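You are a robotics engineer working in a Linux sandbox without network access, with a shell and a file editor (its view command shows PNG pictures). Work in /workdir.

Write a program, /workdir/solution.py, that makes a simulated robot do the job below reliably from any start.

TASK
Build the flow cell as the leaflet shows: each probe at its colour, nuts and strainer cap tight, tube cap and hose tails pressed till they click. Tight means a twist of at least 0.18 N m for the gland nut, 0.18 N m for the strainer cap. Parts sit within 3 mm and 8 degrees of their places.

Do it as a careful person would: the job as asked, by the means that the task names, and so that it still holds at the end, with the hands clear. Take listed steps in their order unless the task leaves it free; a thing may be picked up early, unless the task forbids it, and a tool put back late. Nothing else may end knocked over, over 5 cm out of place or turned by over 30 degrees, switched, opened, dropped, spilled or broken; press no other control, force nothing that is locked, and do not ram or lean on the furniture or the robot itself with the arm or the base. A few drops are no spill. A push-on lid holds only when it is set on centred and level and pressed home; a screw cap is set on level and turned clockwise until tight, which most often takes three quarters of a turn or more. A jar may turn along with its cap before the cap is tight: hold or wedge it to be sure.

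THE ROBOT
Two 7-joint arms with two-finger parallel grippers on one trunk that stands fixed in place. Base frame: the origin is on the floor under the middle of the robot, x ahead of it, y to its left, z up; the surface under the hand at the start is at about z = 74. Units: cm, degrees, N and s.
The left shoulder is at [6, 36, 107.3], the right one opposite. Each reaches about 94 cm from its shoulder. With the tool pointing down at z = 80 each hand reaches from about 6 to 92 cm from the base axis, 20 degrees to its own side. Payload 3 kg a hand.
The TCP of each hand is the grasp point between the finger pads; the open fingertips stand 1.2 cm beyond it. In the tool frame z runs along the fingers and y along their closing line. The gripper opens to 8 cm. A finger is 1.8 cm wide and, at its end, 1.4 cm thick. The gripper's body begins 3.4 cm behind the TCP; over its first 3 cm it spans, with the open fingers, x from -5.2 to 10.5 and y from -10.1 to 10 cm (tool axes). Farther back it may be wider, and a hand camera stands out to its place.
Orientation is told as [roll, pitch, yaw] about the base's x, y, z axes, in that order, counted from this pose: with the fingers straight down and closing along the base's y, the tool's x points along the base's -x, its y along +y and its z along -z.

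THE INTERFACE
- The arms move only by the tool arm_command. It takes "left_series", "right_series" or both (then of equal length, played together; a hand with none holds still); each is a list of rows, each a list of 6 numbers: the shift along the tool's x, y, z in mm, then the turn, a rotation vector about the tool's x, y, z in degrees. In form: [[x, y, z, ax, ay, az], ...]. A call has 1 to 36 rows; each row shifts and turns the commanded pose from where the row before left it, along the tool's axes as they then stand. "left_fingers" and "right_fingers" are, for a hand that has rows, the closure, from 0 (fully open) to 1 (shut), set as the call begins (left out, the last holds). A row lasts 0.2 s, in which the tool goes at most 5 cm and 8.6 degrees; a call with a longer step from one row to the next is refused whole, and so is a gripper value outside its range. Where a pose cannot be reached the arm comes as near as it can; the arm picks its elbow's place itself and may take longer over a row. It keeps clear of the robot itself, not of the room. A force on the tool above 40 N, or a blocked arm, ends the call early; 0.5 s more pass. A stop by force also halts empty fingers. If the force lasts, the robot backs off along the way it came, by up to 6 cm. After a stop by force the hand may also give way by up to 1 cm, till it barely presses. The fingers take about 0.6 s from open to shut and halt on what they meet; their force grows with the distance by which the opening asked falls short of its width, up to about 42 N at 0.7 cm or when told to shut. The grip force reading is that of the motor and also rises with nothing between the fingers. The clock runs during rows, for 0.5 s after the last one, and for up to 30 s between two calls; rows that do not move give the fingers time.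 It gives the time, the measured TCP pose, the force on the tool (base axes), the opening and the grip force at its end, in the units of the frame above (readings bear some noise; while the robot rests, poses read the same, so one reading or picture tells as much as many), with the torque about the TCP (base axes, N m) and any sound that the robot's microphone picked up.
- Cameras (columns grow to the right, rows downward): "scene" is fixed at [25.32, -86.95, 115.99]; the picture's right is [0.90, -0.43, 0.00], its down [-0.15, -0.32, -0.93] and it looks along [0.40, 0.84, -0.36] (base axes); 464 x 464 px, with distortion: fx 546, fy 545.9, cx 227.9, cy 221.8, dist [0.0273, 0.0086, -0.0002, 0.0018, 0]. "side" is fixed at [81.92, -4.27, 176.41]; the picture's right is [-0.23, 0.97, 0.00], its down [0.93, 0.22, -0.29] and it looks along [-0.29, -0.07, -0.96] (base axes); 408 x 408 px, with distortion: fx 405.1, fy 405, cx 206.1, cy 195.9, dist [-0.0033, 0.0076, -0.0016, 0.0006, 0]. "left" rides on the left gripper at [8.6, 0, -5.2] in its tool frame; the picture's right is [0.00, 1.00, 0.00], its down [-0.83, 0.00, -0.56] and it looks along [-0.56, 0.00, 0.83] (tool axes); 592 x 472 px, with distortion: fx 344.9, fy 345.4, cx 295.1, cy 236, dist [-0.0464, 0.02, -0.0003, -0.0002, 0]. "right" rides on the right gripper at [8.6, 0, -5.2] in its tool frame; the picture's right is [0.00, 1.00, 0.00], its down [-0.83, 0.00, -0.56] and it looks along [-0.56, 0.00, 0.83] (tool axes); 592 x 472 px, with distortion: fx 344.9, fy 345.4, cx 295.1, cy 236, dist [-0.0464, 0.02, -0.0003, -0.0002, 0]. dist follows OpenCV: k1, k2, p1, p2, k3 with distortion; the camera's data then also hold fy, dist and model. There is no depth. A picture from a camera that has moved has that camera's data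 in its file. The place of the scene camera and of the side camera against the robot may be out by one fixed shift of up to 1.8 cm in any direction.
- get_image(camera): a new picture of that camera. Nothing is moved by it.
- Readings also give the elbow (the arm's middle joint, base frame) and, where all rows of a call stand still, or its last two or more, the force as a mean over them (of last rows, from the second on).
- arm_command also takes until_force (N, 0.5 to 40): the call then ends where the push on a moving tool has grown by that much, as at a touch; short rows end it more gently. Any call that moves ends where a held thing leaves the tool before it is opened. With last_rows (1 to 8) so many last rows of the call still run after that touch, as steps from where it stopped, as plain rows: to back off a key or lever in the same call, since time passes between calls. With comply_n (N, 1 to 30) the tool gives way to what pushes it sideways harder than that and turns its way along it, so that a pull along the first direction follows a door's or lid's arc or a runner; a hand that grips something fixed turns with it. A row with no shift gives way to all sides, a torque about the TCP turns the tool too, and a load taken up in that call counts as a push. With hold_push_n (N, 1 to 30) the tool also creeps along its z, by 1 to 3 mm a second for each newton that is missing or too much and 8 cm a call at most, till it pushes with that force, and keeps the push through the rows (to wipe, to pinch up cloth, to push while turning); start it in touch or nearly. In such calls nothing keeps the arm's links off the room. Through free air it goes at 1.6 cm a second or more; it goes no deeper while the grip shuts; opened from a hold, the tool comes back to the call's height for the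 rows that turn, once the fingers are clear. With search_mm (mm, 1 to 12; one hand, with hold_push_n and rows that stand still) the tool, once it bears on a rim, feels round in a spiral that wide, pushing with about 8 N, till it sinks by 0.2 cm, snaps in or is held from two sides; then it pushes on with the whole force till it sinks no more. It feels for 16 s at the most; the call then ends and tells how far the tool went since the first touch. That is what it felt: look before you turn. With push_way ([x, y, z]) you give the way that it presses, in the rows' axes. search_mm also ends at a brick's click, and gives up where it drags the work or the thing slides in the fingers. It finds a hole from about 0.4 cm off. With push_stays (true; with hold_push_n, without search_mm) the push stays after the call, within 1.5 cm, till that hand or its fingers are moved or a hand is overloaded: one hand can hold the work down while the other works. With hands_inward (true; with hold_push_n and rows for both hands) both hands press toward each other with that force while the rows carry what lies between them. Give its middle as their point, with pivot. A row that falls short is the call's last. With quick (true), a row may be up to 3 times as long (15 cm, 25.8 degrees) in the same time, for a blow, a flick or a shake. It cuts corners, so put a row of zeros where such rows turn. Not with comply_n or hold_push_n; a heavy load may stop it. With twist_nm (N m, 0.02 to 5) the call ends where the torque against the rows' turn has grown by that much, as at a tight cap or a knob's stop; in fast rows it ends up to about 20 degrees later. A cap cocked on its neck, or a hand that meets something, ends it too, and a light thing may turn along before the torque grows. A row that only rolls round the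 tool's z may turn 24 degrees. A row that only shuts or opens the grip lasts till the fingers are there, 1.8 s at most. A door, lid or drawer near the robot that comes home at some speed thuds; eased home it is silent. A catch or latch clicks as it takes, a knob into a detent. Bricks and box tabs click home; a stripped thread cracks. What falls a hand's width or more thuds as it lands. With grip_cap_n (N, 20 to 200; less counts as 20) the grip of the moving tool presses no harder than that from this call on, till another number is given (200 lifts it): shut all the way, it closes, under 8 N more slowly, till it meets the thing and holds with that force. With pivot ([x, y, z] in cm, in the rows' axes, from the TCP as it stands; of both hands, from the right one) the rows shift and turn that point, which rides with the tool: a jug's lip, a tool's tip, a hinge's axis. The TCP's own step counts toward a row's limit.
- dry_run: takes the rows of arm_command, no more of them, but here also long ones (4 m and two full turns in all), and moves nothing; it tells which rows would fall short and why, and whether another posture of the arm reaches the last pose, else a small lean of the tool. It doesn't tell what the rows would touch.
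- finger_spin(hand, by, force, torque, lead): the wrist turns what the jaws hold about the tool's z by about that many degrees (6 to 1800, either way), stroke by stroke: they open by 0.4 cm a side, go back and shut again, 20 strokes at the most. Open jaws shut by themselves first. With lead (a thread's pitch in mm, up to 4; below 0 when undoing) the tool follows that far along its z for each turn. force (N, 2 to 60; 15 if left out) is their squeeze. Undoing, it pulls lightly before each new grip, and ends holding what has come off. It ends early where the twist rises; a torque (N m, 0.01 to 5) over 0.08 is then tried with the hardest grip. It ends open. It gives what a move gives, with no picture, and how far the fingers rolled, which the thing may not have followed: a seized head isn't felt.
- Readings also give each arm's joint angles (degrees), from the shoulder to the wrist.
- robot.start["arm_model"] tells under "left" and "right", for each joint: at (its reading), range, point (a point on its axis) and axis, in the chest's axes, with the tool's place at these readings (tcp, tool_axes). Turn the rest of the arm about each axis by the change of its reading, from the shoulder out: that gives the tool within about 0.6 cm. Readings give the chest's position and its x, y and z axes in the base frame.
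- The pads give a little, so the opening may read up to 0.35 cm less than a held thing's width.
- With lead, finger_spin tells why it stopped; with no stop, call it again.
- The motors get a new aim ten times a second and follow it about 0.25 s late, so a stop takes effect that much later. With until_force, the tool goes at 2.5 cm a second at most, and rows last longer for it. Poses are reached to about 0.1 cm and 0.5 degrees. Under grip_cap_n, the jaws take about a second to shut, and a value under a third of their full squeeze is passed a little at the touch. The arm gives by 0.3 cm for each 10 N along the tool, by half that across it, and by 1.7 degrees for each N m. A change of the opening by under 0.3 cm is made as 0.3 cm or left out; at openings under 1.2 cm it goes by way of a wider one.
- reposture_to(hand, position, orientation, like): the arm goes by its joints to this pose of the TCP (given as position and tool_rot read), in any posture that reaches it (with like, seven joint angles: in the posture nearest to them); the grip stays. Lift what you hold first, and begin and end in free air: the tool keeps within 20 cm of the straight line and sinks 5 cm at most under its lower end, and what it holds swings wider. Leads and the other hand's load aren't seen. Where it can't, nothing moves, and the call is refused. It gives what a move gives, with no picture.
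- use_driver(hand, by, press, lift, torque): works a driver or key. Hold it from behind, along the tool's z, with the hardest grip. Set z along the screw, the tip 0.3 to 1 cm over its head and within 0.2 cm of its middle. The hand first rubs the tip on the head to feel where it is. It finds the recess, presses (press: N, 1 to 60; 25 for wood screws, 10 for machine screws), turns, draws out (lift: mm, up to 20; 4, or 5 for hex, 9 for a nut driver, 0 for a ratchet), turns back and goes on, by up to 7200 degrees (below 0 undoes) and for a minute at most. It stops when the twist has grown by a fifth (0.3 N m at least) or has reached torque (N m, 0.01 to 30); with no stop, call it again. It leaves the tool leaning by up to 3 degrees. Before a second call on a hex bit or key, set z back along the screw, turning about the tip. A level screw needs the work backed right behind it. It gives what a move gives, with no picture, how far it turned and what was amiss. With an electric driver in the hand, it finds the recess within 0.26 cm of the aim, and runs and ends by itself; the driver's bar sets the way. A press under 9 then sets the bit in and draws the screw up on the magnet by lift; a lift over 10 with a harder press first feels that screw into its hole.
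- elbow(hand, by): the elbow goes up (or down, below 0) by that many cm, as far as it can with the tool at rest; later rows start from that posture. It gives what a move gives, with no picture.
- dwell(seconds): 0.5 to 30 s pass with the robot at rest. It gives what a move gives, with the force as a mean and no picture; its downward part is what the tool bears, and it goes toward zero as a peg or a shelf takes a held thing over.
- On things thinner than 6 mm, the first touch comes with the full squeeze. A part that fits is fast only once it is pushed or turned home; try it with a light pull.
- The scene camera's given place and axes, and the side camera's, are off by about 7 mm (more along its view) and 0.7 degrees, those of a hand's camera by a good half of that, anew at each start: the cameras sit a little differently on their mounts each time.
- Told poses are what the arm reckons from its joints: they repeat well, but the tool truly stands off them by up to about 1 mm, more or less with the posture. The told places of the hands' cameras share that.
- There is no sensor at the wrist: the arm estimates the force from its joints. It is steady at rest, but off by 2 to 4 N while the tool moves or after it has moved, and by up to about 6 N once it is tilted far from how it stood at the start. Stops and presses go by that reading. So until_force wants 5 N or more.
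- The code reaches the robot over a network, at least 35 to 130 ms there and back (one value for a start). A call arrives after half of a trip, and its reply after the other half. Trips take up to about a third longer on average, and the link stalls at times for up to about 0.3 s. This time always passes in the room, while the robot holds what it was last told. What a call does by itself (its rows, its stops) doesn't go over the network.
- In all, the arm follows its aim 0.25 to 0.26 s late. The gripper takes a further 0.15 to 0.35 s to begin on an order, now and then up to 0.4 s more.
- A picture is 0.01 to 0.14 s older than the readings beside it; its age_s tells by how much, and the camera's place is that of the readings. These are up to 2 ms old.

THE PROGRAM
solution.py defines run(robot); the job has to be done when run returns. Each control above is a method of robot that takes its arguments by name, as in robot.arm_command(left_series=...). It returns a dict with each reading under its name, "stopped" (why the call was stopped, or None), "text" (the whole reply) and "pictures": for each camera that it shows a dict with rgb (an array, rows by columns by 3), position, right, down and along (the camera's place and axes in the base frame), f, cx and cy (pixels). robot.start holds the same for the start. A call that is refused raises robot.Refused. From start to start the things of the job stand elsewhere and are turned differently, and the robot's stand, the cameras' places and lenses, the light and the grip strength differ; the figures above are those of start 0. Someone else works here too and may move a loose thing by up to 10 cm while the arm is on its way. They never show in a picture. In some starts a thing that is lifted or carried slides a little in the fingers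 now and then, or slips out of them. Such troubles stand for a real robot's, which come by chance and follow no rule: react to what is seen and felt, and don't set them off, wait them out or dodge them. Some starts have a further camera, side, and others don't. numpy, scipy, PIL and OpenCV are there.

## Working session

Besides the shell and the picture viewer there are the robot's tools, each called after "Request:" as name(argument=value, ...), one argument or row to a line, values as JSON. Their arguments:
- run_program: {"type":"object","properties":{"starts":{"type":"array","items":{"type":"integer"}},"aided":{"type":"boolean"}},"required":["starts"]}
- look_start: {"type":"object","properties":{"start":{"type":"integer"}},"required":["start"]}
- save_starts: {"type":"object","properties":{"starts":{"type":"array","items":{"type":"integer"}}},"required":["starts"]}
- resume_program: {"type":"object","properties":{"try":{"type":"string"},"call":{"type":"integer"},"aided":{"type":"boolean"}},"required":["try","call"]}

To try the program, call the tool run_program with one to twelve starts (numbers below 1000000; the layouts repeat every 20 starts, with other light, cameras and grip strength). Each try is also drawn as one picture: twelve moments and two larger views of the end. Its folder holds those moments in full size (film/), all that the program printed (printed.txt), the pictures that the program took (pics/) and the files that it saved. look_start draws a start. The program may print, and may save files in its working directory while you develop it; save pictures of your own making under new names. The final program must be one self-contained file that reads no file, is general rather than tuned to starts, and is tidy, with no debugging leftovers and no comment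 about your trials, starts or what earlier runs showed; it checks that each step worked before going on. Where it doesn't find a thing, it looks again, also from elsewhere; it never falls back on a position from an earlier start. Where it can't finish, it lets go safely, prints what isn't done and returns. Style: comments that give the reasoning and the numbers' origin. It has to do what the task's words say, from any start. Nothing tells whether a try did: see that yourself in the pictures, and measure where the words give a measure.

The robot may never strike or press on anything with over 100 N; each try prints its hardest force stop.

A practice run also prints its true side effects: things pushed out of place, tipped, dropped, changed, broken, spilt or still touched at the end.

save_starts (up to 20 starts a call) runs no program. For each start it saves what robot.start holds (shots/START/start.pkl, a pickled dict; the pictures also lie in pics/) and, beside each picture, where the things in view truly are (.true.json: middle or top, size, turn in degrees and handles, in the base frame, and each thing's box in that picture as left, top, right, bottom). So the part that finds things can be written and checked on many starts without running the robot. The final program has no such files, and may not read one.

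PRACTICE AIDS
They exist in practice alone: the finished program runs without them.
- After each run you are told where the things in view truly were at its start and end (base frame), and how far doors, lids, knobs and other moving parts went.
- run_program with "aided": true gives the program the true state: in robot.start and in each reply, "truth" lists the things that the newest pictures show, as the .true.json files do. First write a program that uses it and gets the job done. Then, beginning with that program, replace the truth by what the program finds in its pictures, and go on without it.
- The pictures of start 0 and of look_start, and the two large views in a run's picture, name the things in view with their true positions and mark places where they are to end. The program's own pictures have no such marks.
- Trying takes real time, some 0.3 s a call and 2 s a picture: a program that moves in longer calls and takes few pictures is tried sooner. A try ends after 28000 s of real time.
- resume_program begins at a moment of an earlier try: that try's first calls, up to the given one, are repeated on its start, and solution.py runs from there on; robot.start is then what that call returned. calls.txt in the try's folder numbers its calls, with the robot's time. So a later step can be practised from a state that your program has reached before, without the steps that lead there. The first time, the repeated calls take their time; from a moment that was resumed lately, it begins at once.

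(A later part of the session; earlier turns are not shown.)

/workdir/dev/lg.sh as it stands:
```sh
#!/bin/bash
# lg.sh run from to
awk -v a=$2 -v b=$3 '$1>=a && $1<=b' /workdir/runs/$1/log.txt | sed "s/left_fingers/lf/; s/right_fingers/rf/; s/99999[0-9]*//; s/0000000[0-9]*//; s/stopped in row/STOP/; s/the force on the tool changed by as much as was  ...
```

View /workdir/v/a.png

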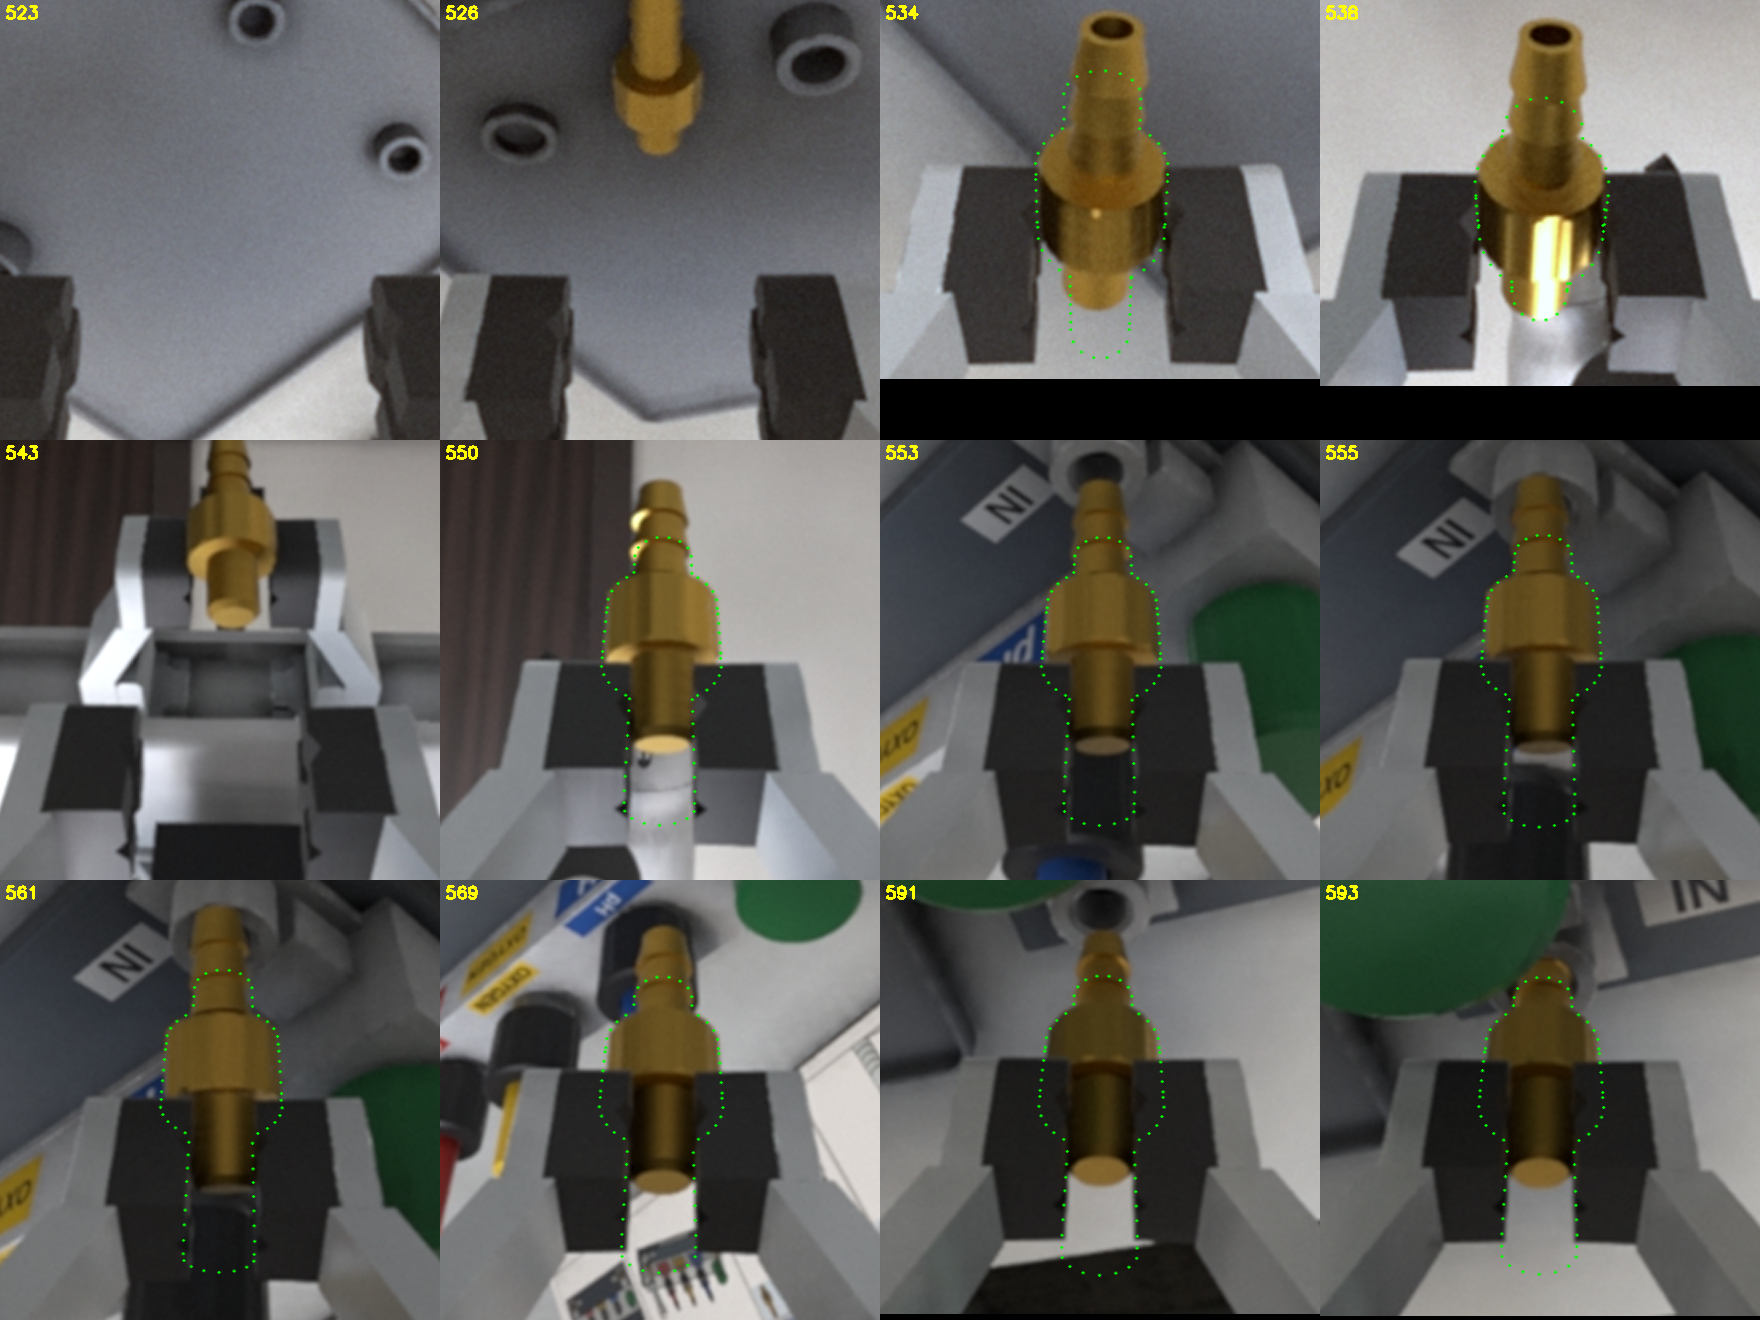

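```bash
cd /workdir; dev/lg.sh 011_start65 372 530 150 | grep -v 'refit_block\| look ' | head -190
```

```text
 372 635.7 r 1 {rf: 0.4375} [ 46.27 -10.11 82.09] [ 0.1 0.1 -70.2] F [ 1.2 -1.4 -1.2] T 0.35 g 4.48 0.0 
 373 638.9 r 13 [ 46.46 -10.16 82.2 ] [ 0.2 0.3 -139.3] F [ 0.1 -0.8 -2.3] T 0.17 g 4.48 0.0 
 374 639.8 r 2 [ 46.43 -10.14 82.35] [ 0.1 0.3 -139.8] F [ 0.6 -0.3 -3.2] T 0.2 g 4.48 0.1 
 375 641.6 r 1 {cap: 200, rf: 1.0} [ 46.43 -10.13 82.36] [ 0.2 0.3 -139.8] F [ 0.7 -0.3 -3. ] T 0.19 g 3.24 42.8 
 376 646.9 r 25 {twist_nm: 0.5} [ 46.36 -10.24 82.26] [ 0. -0.1 -14.9] F [-0.6 -1.4 -1.6] T -0.4 g 3.22 42.6 STOP 22 the torque grew by the amount ask
 377 648.1 r 1 {rf: 0.4375} [ 46.27 -10.16 82.29] [ 0. -0.1 -13.8] F [-0.9 -1.9 -1.8] T 0.12 g 4.54 0.1 
 378 650.7 r 10 [ 46.31 -10.25 82.28] [ 0.3 0.3 -138.4] F [ 1. -0.8 -3.3] T 0.2 g 4.54 0.1 
 379 651.6 r 2 [ 46.28 -10.09 82.27] [ 0.2 0.3 -139. ] F [ 1.1 -1.2 -2.8] T 0.21 g 4.54 0.0 
 380 653.3 r 1 {cap: 200, rf: 1.0} [ 46.35 -10.14 82.28] [ 0.3 -0.1 -139. ] F [ 5.9 0. -2.9] T 0.01 g 3.26 43.1 
 381 654.3 r 25 {twist_nm: 0.5} [ 46.35 -10.16 82.28] [ 0.2 -0.2 -141.8] F [ 0.2 -0.1 -0.3] T -0.18 g 3.26 43.5 STOP 2 the torque grew by the amount a
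 382 655.5 r 1 {rf: 0.4375} [ 46.35 -10.16 82.28] [ 0.2 -0.2 -141.2] F [ 0.5 -0.6 -1.1] T 0.04 g 4.46 0.0 
 383 657.1 r 5 [ 46.3 -10.17 87.3 ] [ 0.2 -0.2 -141.2] F [-0.2 -1.3 -1.9] T 0.2 g 4.46 0.1 
 384 657.1 = find_in_port <strainer cap [ 46.2 -10.2 78.48] ax[0.02 0.02 1. ] sh0.84>
 384 657.1 >> fetch [0.7 right [ 65.46 -32.2 83. ] [30. 0.] gap3.2] the sight tube at the sight port
 385 658.2 r 1 [ 46.28 -10.13 88.45] [ 0.2 -0.2 -141.2] F [-0.5 -0.9 -2. ] T 0.29 g 4.46 0.0 
 386 663.4 r 23 {rf: 0.6} [ 65.54 -32.24 88.42] [ 0.1 0.1 29.9] F [-1.7 0.5 -1.2] T 0.24 g 3.17 0.0 
 387 664.6 r 3 {rf: 0.6} [ 65.55 -32.2 87.93] [ 0. 0. 30.1] F [-1.4 0.3 -0.4] T 0.2 g 3.17 0.0 
 388 664.6 = relocate <sight tube [ 65.51 -32.19 74.49] ax[-0. -0. 1.] sh0.55>
 389 666.0 r 3 {rf: 0.6} [ 65.58 -32.28 86.37] [ 0. 0.1 21.7] F [ 0.7 -0.9 -0.8] T 0.18 g 3.17 0.1 
 390 668.2 r 8 {uf: 10} [ 65.55 -32.25 82.91] [ 0. 0.1 21.7] F [ 2.1 -1.1 0.7] T 0.11 g 3.17 0.1 
 390 668.2 = lower 0.00
 391 669.4 r 1 {cap: 200, rf: 1.0} [ 65.54 -32.25 82.91] [ 0. 0.1 21.7] F [ 2. -1.2 0.7] T 0.12 g 1.96 43.1 
 392 671.4 r 7 [ 65.54 -32.25 95.68] [ 0. 0.1 21.7] F [ 1.1 -0.3 -2.3] T 0.18 g 1.96 42.3 
 393 672.4 r 2 [ 65.54 -32.24 95.72] [ 0. 0.1 21.7] F [ 0.9 -0.7 -2.1] T 0.19 g 1.96 42.8 
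 394 672.4 = refit_held <sight tube [-0.03 0. 8.47] ax[ 0. 0. -1.] sh0.65>
 394 672.4 >> insert [0.3 right [66.55 2.64 84.27] [60. 0.] gap3.2] the sight tube at the sight port
 395 675.0 r 9 [66.52 2.66 95.62] [-0.2 0.5 60.1] F [ 0.1 -1.8 -1. ] T 0.19 g 1.96 43.3 
 396 676.4 r 4 [66.6 2.61 89.53] [-0.1 0.4 60. ] F [-0.3 -1.6 -1. ] T 0.31 g 1.96 43.2 
 397 676.4 = refit_held <sight tube [-0.02 -0. 8.45] ax[ 0. 0. -1.] sh0.57>
 398 677.8 r 3 [66.54 2.56 87.6 ] [-0.2 -0.1 60. ] F [-0.4 -0.7 -0.8] T 0.42 g 1.96 43.2 
 399 677.8 = refit_held <sight tube [-0.01 -0. 8.45] ax[-0. 0. -1.] sh0.57>
 400 681.6 r 15 {uf: 8} [66.6 2.58 84.18] [-0.1 -0.1 60. ] F [-0.3 -2.2 1.5] T 0.24 g 1.96 43.0 
 400 681.6 = lower 0.00
 401 682.8 r 1 {rf: 0.6} [66.55 2.61 84.06] [-0.1 0.4 60. ] F [-0.2 -2.1 -1.4] T 0.24 g 3.17 0.0 
 402 684.2 r 4 [66.59 2.61 89.08] [-0.1 0.4 60. ] F [ 0.8 -0.2 -2.4] T 0.05 g 3.17 0.0 
 402 684.2 >> inspect the sight tube at the sight port
 403 684.2 = find_in_port <sight tube [66.49 2.59 75.74] ax[0. 0.01 1. ] sh0.58>
 403 684.2 >> fetch [1.1 right [ 60.46 -43.36 76.6 ] [15. 0.] gap2.3] the float at the sight port
 404 687.4 r 12 {rf: 0.7125} [ 60.49 -43.43 88.31] [ 0.5 0.1 15.4] F [-0.7 1.3 -0.7] T 0.11 g 2.27 0.0 
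 405 688.8 r 4 {rf: 0.7125} [ 60.54 -43.41 81.41] [ 0.3 0.1 14.9] F [ 0.4 -0.3 0.5] T 0.26 g 2.27 0.1 
 406 688.8 = relocate <float [ 60.45 -43.41 74.55] ax[-0. 0. 1.] sh0.83>
 407 690.2 r 3 {rf: 0.7125} [ 60.53 -43.39 79.98] [ 0. -0.2 15.4] F [ 0.9 -0.7 -0.5] T 0.28 g 2.27 0.1 
 408 692.4 r 8 {uf: 10} [ 60.47 -43.43 76.49] [ 0. -0.2 15.4] F [ 0.8 -0.5 -0.4] T 0.25 g 2.27 0.0 
 408 692.4 = lower 0.00
 409 694.2 r 1 {cap: 20, rf: 1.0} [ 60.49 -43.4 76.52] [ 0. -0.2 15.4] F [ 0.9 -1.3 -0.9] T 0.23 g 0.97 18.0 
 410 696.2 r 7 [ 60.48 -43.37 89.17] [ 0. -0.1 15.4] F [ 0.8 -2.1 -2.5] T 0.18 g 0.97 17.5 
 411 697.2 r 2 [ 60.49 -43.38 89.17] [ 0. -0.2 15.4] F [ 0.6 -2. -2.1] T 0.18 g 0.97 17.8 
 412 697.2 = refit_held <float [-0.05 -0. 1.97] ax[ 0. 0. -1.] sh0.69>
 412 697.2 >> insert [0.3 right [66.51 2.6 86.72] [60. 0.] gap2.3] the float at the sight port
 413 700.8 r 14 [66.74 2.54 89.56] [ 0. 0.3 59.7] F [-1.4 -0.5 -0.3] T 0.14 g 0.97 18.5 
 414 700.8 = refit_held <float [-0.05 -0.01 1.97] ax[ 0. 0. -1.] sh0.70>
 415 702.1 r 3 [66.55 2.57 87.81] [ 0. 0.2 60.2] F [ 0.3 -0.2 -0.7] T 0.11 g 0.97 17.3 
 416 702.1 = refit_held <float [-0.05 -0.01 1.98] ax[ 0. 0. -1.] sh0.67>
 417 704.1 r 6 {uf: 8} [66.58 2.63 86.59] [ 0. 0.2 60.2] F [0.3 0.4 1.4] T 0.32 g 0.97 17.9 
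 417 704.1 = lower 0.00
 418 705.3 r 1 {rf: 0.7125} [66.58 2.61 86.49] [ 0. 0.2 60.2] F [0.8 0.2 0. ] T 0.31 g 2.29 0.0 
 419 706.7 r 4 [66.57 2.62 91.47] [ 0. 0.2 60.2] F [-0.2 -0.5 -3.2] T 0.4 g 2.29 0.1 
 419 706.7 >> inspect the float at the sight port
 420 710.7 r 17 [69.16 -1.84 89.48] [ 0. 28.3 -60.1] F [ 0.9 -0.5 -0.5] T 0.25 g 2.29 0.1 
 421 710.7 = find_in_port <float [66.49 2.71 78.43] ax[-0. 0.01 1. ] sh0.65>
 421 710.7 >> fetch [0.9 right [ 59. -35.92 76.09] [15. 0.] gap3.9] the tube cap at the sight port
 422 714.3 r 10 {rf: 0.5125} [ 59.22 -35.87 88.46] [ 0. -0.1 15.3] F [ 0.2 -1.3 0.2] T 0.14 g 3.89 0.0 
 423 716.4 r 4 {rf: 0.5125} [ 59.18 -35.88 81.1 ] [ 0. -0.1 15.2] F [ 0.8 -2. -0.7] T 0.23 g 3.89 0.2 
 424 716.4 = relocate <tube cap [ 59.02 -35.93 74.55] ax[-0. -0. 1.] sh0.92>
 425 717.9 r 3 {rf: 0.5125} [ 59.09 -36.03 79.57] [-0.3 0.3 22.8] F [-0.1 -2.1 0.1] T 0.18 g 3.89 0.1 
 426 720.1 r 8 {uf: 10} [ 59.08 -36.01 76.02] [-0.3 0.3 22.7] F [ 1.2 -2.4 -0.3] T 0.25 g 3.89 0.0 
 426 720.1 = lower 0.00
 427 721.3 r 1 {cap: 200, rf: 1.0} [ 59.08 -36.01 76.01] [-0.3 0.3 22.7] F [ 1.5 -2.4 -0.2] T 0.25 g 2.57 42.8 
 428 723.2 r 7 [ 59.12 -36.06 88.78] [ 0. 0.4 22.8] F [ 0.5 -0.4 -2.2] T 0.0 g 2.57 43.3 
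 429 724.2 r 2 [ 59.1 -35.96 88.78] [ 0. 0.4 22.8] F [ 0.6 -0.2 -1.5] T 0.02 g 2.57 42.9 
 430 724.2 = refit_held <tube cap [-0.04 0. 1.51] ax[-0. 0. -1.] sh0.83>
 430 724.2 >> insert [0.3 right [66.5 2.65 86.21] [60. -0.] gap3.9] the tube cap at the sight port
 431 727.6 r 12 [66.53 2.64 89.29] [-0.1 -0.3 60.1] F [ 0.2 -0.7 -1. ] T 0.19 g 2.56 43.3 
 432 727.6 = refit_held <tube cap [-0.04 0. 1.51] ax[-0.01 0. -1. ] sh0.82>
 433 729.0 r 3 [66.51 2.61 87.31] [-0.1 -0.3 60.1] F [0.1 0.1 0. ] T 0.26 g 2.56 43.4 
 434 729.0 = refit_held <tube cap [-0.04 -0. 1.51] ax[-0.01 0. -1. ] sh0.88>
 435 730.9 r 6 {uf: 8} [66.53 2.64 86.1 ] [-0.2 -0.3 60.1] F [-0.8 -0.7 3.3] T 0.32 g 2.56 43.0 
 435 730.9 = lower 0.00
 436 731.9 r 2 [66.57 2.66 86.09] [-0.2 -0.4 60. ] F [-1.2 -1. 5.9] T 0.29 g 2.56 43.5 
 437 732.9 r 2 [66.58 2.64 86.08] [-0.2 -0.5 60.1] F [-1.4 -0.8 9. ] T 0.29 g 2.56 43.1 
 438 733.9 r 2 [66.67 2.66 86.1 ] [-0.2 -0.5 60.1] F [-1.6 -1.1 12.1] T 0.27 g 2.56 43.0 
 439 735.0 r 2 [66.65 2.67 86.09] [ 0. -0.9 60.1] F [-0.7 -1.3 14.1] T 0.18 g 2.56 42.8 
 440 736.0 r 2 [66.74 2.73 86.07] [-0.1 -1. 60.1] F [-1.6 -1.7 17.2] T 0.21 g 2.56 43.1 
 441 737.0 r 2 [66.72 2.72 86.06] [-0.1 -1.1 60.1] F [-1.2 -1.3 19.8] T 0.2 g 2.56 43.1 
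 442 738.0 r 2 [66.73 2.72 86.05] [-0.1 -1.2 60.1] F [-1.4 -1.4 21.4] T 0.21 g 2.56 43.2 
 443 739.0 r 2 [66.71 2.73 85.95] [ 0. -1.1 60.1] F [-2.8 -2.4 24.2] T 0.21 g 2.56 43.0 snap 
 444 740.0 r 2 [66.67 2.69 85.99] [ 0.1 -0.9 60.1] F [-0.9 -1.4 0. ] T 0.18 g 2.56 43.4 
 445 741.0 r 1 {rf: 0.5125} [66.71 2.77 85.87] [ 0.1 -0.9 60.1] F [-0.7 -0.6 -0.9] T 0.12 g 3.85 0.1 
 446 742.4 r 4 [66.74 2.76 90.98] [ 0.1 -0.9 60.1] F [ 0.1 0.8 -1.7] T 0.08 g 3.85 0.0 
 446 742.4 >> fetch [10.0 right [ 54.32 -35.73 76.08] [170. -19.] gap3.0] the hose tail at the in port
 447 746.0 r 12 [ 52.96 -33.34 88.69] [ 0.2 12.3 99.6] F [ 0.5 -1.6 -0.3] T 0.14 g 3.85 0.0 
 449 748.7 r 10 {rf: 0.625} [ 54.43 -35.77 88.74] [ -0.2 -19.8 169.8] F [0.8 0.4 2.1] T 0.25 g 2.95 0.0 
 450 750.1 r 4 {rf: 0.625} [ 54.44 -35.73 81.05] [ -0.1 -19.7 169.6] F [ 0. -0.5 -0.3] T 0.23 g 2.95 0.0 
 451 750.1 = relocate <hose tail [ 55.57 -35.33 75.6 ] ax[-0.98 0.19 -0.05] sh0.75>
 452 751.4 r 2 [ 54.42 -35.72 88.6 ] [ -0.1 -19.6 169.6] F [ 1.3 -0.6 -1.4] T 0.03 g 2.95 0.1 
 453 752.6 r 3 {rf: 0.625} [ 54.17 -35.03 88.41] [ 0.3 2.9 169. ] F [ 1.6 -1. -1.2] T 0.08 g 2.95 0.1 
 454 754.0 r 4 {rf: 0.625} [ 54.24 -35.07 79.27] [ 0.1 3. 168.9] F [ 0.2 0.3 -0.8] T 0.31 g 2.95 0.0 
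 455 756.2 r 8 {uf: 10} [ 54.28 -35.04 75.76] [ 0. 3. 168.9] F [ 0. -0.4 1.9] T 0.21 g 2.95 0.0 
 455 756.2 = lower 0.00
 456 757.2 r 1 {cap: 200, rf: 1.0} [ 54.27 -35.05 75.76] [ 0. 3. 168.9] F [ 0.7 -0.5 0.4] T 0.21 g 1.64 43.0 
 457 759.2 r 7 [ 54.19 -35.03 88.38] [ 0.1 2.9 168.9] F [ 0.9 -0.3 -2.6] T 0.23 g 1.64 42.9 
 458 760.2 r 2 [ 54.17 -35.05 88.42] [ 0. 3. 168.9] F [ 0.9 0. -2.3] T 0.22 g 1.64 42.7 
 459 760.2 = refit_held <hose tail [ 1.36 -0. 0.31] ax[-1. 0. -0.02] sh0.63>
 459 760.2 >> hand_over right [7.9 left [ 56. 1.91 100.53] [-90. -45.] gap2.3]
 460 763.7 r 14 [56.17 -0.01 98.87] [ 0.6 -44.6 89.4] F [-0.1 -2.6 -2. ] T 0.04 g 1.64 43.0 
 461 763.7 = refit_held <hose tail [ 1.35 -0.01 0.34] ax[-1. 0. -0.02] sh0.71>
 462 767.9 l 13 {lf: 0.7125} [ 56.32 10.53 108.89] [ -0.1 -44.6 -89.6] F [ 0. -0.6 -0.4] T 0.1 g 2.32 0.0 
 463 770.4 l 6 [ 56.39 4.35 102.88] [ -0.1 -44.6 -89.6] F [-1.3 -1.3 0.6] T 0.19 g 2.32 0.1 
 465 772.9 l 9 {uf: 8} [ 56.19 2.01 100.31] [ -0.1 -44.6 -90. ] F [-0.7 0.2 2.3] T 0.04 g 2.32 0.0 
 465 772.9 = lower 0.00
 466 774.1 l 1 {cap: 200, lf: 1.0} [ 56.18 1.97 100.3 ] [ -0.1 -44.6 -90.1] F [-0.8 0. 2.4] T 0.01 g 0.9 42.8 
 467 775.1 r 1 {rf: 0.6075} [56.15 -0.1 98.88] [ 0.4 -44.4 89.6] F [ 0.9 -2.1 -2.2] T 0.23 g 3.13 0.1 
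 468 776.7 r 5 [ 56.14 -6.31 105.26] [ 0.4 -44.4 89.5] F [ 2.4 -2.7 -3.4] T 0.32 g 3.13 0.1 
 469 780.6 r 13 [ 54.13 -53.97 101.04] [-0.2 0. 0.4] F [ 0.1 -0.2 -0.1] T 0.11 g 3.13 0.1 
 470 781.6 l 2 [ 56.17 2.01 100.3 ] [ -0.2 -44.6 -90. ] F [-0.4 0.4 0.8] T -0.05 g 0.9 42.7 
 471 781.6 = refit_held <hose tail [-0.04 -0. 3.77] ax[-0.02 0. -1. ] sh0.78>
 471 781.6 >> insert [0.4 left [ 48.84 -14.29 79.92] [-75. -1.] gap2.1] the hose tail at the in port
 472 783.7 l 6 [ 48.93 -14.29 91.03] [ 0. -1.4 -75. ] F [-0.4 2.1 0.1] T -0.09 g 0.9 43.2 
 473 785.1 l 4 [ 48.94 -14.34 83.37] [ -0.1 -1.4 -75. ] F [-1.2 0.2 -0.2] T -0.05 g 0.9 43.3 
 474 785.1 = refit_held <hose tail [-0.06 -0.01 3.8 ] ax[-0.02 0. -1. ] sh0.87>
 475 786.5 l 3 [ 48.93 -14.22 81.4 ] [ 0. -0.7 -75. ] F [-0.2 1. -0.4] T -0.21 g 0.9 43.2 
 476 786.5 = refit_held <hose tail [-0.13 -0.01 3.83] ax[ 0. 0. -1.] sh0.63>
 477 787.4 l 1 [ 49.04 -14.21 82.11] [ 0. 0. -75.] F [-0.2 0.2 -1.3] T 0.05 g 0.9 43.1 
 478 788.6 l 3 [ 49.02 -14.25 81.42] [ 0.1 0. -75. ] F [-0.7 0.5 1.5] T -0.03 g 0.88 43.2 
 479 788.6 = refit_held <hose tail [-0.16 -0.01 3.83] ax[ 0.01 0. -1. ] sh0.68>
 480 790.8 l 7 {uf: 8} [ 48.99 -14.36 79.96] [ -0.2 0. -75.1] F [ 0.3 -1. 3.6] T -0.01 g 0.88 42.5 
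 480 790.8 = lower 0.00
 481 791.8 l 2 [ 48.99 -14.35 79.94] [ -0.2 0. -75.1] F [-0.6 0.2 7.2] T 0.0 g 0.88 42.6 
 482 792.8 l 2 [ 49.03 -14.36 79.93] [ -0.2 0. -75.1] F [-1.2 1.2 11. ] T 0.0 g 0.88 42.9 
 483 793.8 l 2 [ 48.99 -14.25 79.83] [ -0.1 -0.3 -75.2] F [-1.9 3.4 14.1] T -0.09 g 0.88 43.3 snap 
 484 794.7 l 2 [ 48.99 -14.24 79.83] [ -0.1 -0.3 -75.3] F [ 3.5 -1.5 -0.5] T -0.07 g 0.88 43.4 
 485 795.9 l 1 {lf: 0.7375} [ 48.89 -14.21 79.82] [ -0.1 -0.3 -75.3] F [ 0.9 0.9 -0.7] T -0.09 g 2.09 0.1 
 486 797.3 l 4 [ 48.96 -14.2 84.82] [ -0.1 -0.3 -75.3] F [ 0.4 -0.8 -0.7] T -0.03 g 2.09 0.1 
 486 797.3 >> fetch [13.2 left [ 51.73 -22.23 76.67] [-64. 5.] gap3.0] the hose tail at the out port
 487 799.9 l 1 [ 48.93 -14.18 88.37] [ -0.1 -0.3 -75.3] F [-0.5 0.1 -0.7] T -0.05 g 2.09 0.1 
 488 802.4 l 10 [ 50.56 -24.45 88.53] [ -0.3 11.7 -134.1] F [-0.2 2.1 -0.7] T -0.01 g 2.09 0.0 
 490 805.0 l 9 {lf: 0.625} [ 51.79 -22.28 88.58] [ 0.3 4.5 -64. ] F [ 0. 0.9 -0.2] T 0.01 g 2.99 0.0 
 491 806.5 l 4 {lf: 0.625} [ 51.85 -22.21 81.61] [ 0.3 4.6 -64.1] F [ 0.1 0.7 -0.1] T -0.14 g 2.99 0.0 
 492 806.5 = relocate <hose tail [ 51.18 -20.83 75.4 ] ax[ 0.46 -0.89 0.06] sh0.64>
 493 808.5 l 3 {lf: 0.625} [ 52.04 -22.28 80.1 ] [ -0.3 8.6 -62.6] F [0.3 0.2 0.6] T -0.07 g 2.99 0.0 
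 494 810.7 l 8 {uf: 10} [ 52.05 -22.33 76.59] [ -0.3 8.6 -62.6] F [-1.4 1.8 2.1] T 0.0 g 2.99 0.0 
 494 810.7 = lower 0.00
 495 811.9 l 1 {cap: 200, lf: 1.0} [ 52.04 -22.35 76.6 ] [ -0.3 8.6 -62.6] F [-1.4 1.2 2.3] T -0.01 g 1.64 43.6 
 496 813.9 l 7 [ 52.08 -22.27 89.35] [ -0.2 8.6 -62.6] F [-0.4 -0.6 -2.5] T -0.18 g 1.64 43.1 
 497 814.9 l 2 [ 52.08 -22.28 89.32] [ -0.3 8.6 -62.6] F [-0.6 -0.6 -2.3] T -0.14 g 1.64 43.6 
 498 814.9 = refit_held <hose tail [1.44 0.01 1.22] ax[-1. 0. -0.01] sh0.63>
 498 814.9 >> hand_over left [10.2 right [56.01 -2.58 99.91] [ 90. -45.] gap2.3]
 499 817.8 l 10 [56.1 -0.09 98.97] [ 0.1 -44.5 -90.2] F [-1. -1. -0.4] T 0.03 g 1.64 42.4 
 500 817.8 = refit_held <hose tail [1.44 0.02 1.22] ax[-1. 0. -0.01] sh0.60>
 501 821.2 r 13 {rf: 0.7125} [ 55.94 -10.95 108.55] [ -0.5 -44.2 90.8] F [ 1.5 -4.5 -1.2] T 0.24 g 2.34 0.1 
 502 823.8 r 6 [ 56.06 -5.18 102.37] [ -0.4 -44.3 90.5] F [ 1.6 -1.3 -0.1] T 0.27 g 2.34 0.1 
 504 826.3 r 9 {uf: 8} [56. -2.73 99.88] [ 0. -44.5 90. ] F [ 1.6 -2.9 -0.4] T 0.36 g 2.34 0.0 
 504 826.3 = lower 0.00
 505 827.5 r 1 {cap: 200, rf: 1.0} [56.01 -2.73 99.88] [ 0. -44.5 89.9] F [ 1.1 -2.8 -0.4] T 0.33 g 0.81 43.3 
 506 828.6 l 1 {lf: 0.6075} [56.08 -0.13 98.96] [ 0.1 -44.5 -90. ] F [-1.4 0. -0.3] T 0.13 g 3.13 0.0 
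 507 830.2 l 5 [ 56.06 6.25 105.37] [ 0.1 -44.5 -90. ] F [-0.6 -1. -0.7] T 0.1 g 3.13 0.1 
 508 833.4 l 13 [ 54.1 54.05 100.86] [-0.1 0.2 -0.1] F [-1.1 0.5 -1.1] T -0.06 g 3.13 0.1 
 509 834.4 r 2 [56.03 -2.72 99.87] [ 0. -44.5 90. ] F [ 1. -1.9 -1.2] T 0.27 g 0.81 42.9 
 510 834.4 = refit_held <hose tail [ 0.01 -0.01 3.88] ax[-0.02 0. -1. ] sh0.74>
 510 834.4 >> insert [2.9 right [69.18 -1.45 80.03] [-45. -1.] gap2.1] the hose tail at the out port
 511 838.8 r 18 [69.17 -1.5 90.99] [ -0.1 -0.7 -44.9] F [ 0.9 -2.1 -1. ] T 0.14 g 0.81 42.9 
 512 840.2 r 4 [69.23 -1.56 83.46] [ -0.1 -0.7 -44.8] F [-0.8 0.2 0.1] T 0.2 g 0.81 42.8 
 513 840.2 = refit_held <hose tail [ 0.01 -0.01 3.88] ax[-0.02 0. -1. ] sh0.74>
 514 841.6 r 3 [69.17 -1.45 81.45] [ -0.1 -0.8 -45.3] F [-1.2 -1.6 -0.6] T 0.23 g 0.81 42.6 
 515 841.6 = refit_held <hose tail [ 0.09 -0. 3.85] ax[-0.04 0. -1. ] sh0.49>
 516 842.6 r 1 [69.15 -1.54 82.26] [ -0.2 -2.4 -45.3] F [-0.4 -1. -1.1] T 0.16 g 0.81 43.3 
 517 843.8 r 3 [69.14 -1.5 81.49] [ -0.2 -2.4 -45.2] F [ 0.3 -1.9 1.1] T 0.33 g 0.81 43.1 
 518 843.8 = refit_held <hose tail [0.11 0.01 3.84] ax[-0.05 0. -1. ] sh0.45>
 519 846.0 r 7 {uf: 8} [69.21 -1.5 80.11] [ 0. -2.9 -44.9] F [-1.8 -2.6 6.8] T 0.22 g 0.81 42.9 
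 519 846.0 = lower 0.00
 520 847.0 r 2 [69.22 -1.49 80.1 ] [ 0. -3. -44.9] F [-2.6 -3.3 10.1] T 0.22 g 0.81 43.2 
 521 848.0 r 2 [69.21 -1.5 80.09] [ 0.2 -3. -44.9] F [-2.3 -2.5 13.2] T 0.24 g 0.81 42.7 
 522 849.0 r 2 [69.22 -1.49 80.08] [ 0.2 -3. -44.9] F [-3.5 -3.2 16.7] T 0.24 g 0.81 42.9 
 523 850.0 r 2 [69.25 -1.56 79.98] [ 0.3 -3. -44.9] F [-5.3 -5.4 19.1] T 0.26 g 0.81 43.2 snap 
 524 851.0 r 2 [69.25 -1.56 79.97] [ 0.1 -3. -44.9] F [-1.7 -1. 2. ] T 0.25 g 0.81 43.2 
 525 851.9 r 1 {rf: 0.7375} [69.31 -1.61 79.97] [ 0.5 -3.2 -44.9] F [ 0.8 -1. -0.6] T 0.22 g 2.11 0.2 
 526 853.3 r 4 [69.24 -1.58 84.98] [ 0.5 -3.2 -44.9] F [ 1.4 -0.8 -1.4] T 0.23 g 2.11 0.1 
 527 854.1 r 1 [69.17 -1.56 88.47] [ -0.1 -3.3 -44.4] F [ 0.5 -0.5 -0.9] T 0.12 g 2.11 0.1 
 528 858.3 r 14 [ 54.33 -54. 100.96] [-0.3 -0.3 0.3] F [ 0.1 -1. 0. ] T 0.2 g 2.11 0.0 
```

```bash
cd /workdir; wc -l src/*.py
```

```text
    99 src/10_head.py
   304 src/20_view.py
   129 src/30_bench.py
   280 src/40_parts.py
    74 src/45_close.py
   104 src/50_map.py
   291 src/60_arm.py
   352 src/70_plan.py
   467 src/80_job.py
  2100 total
```

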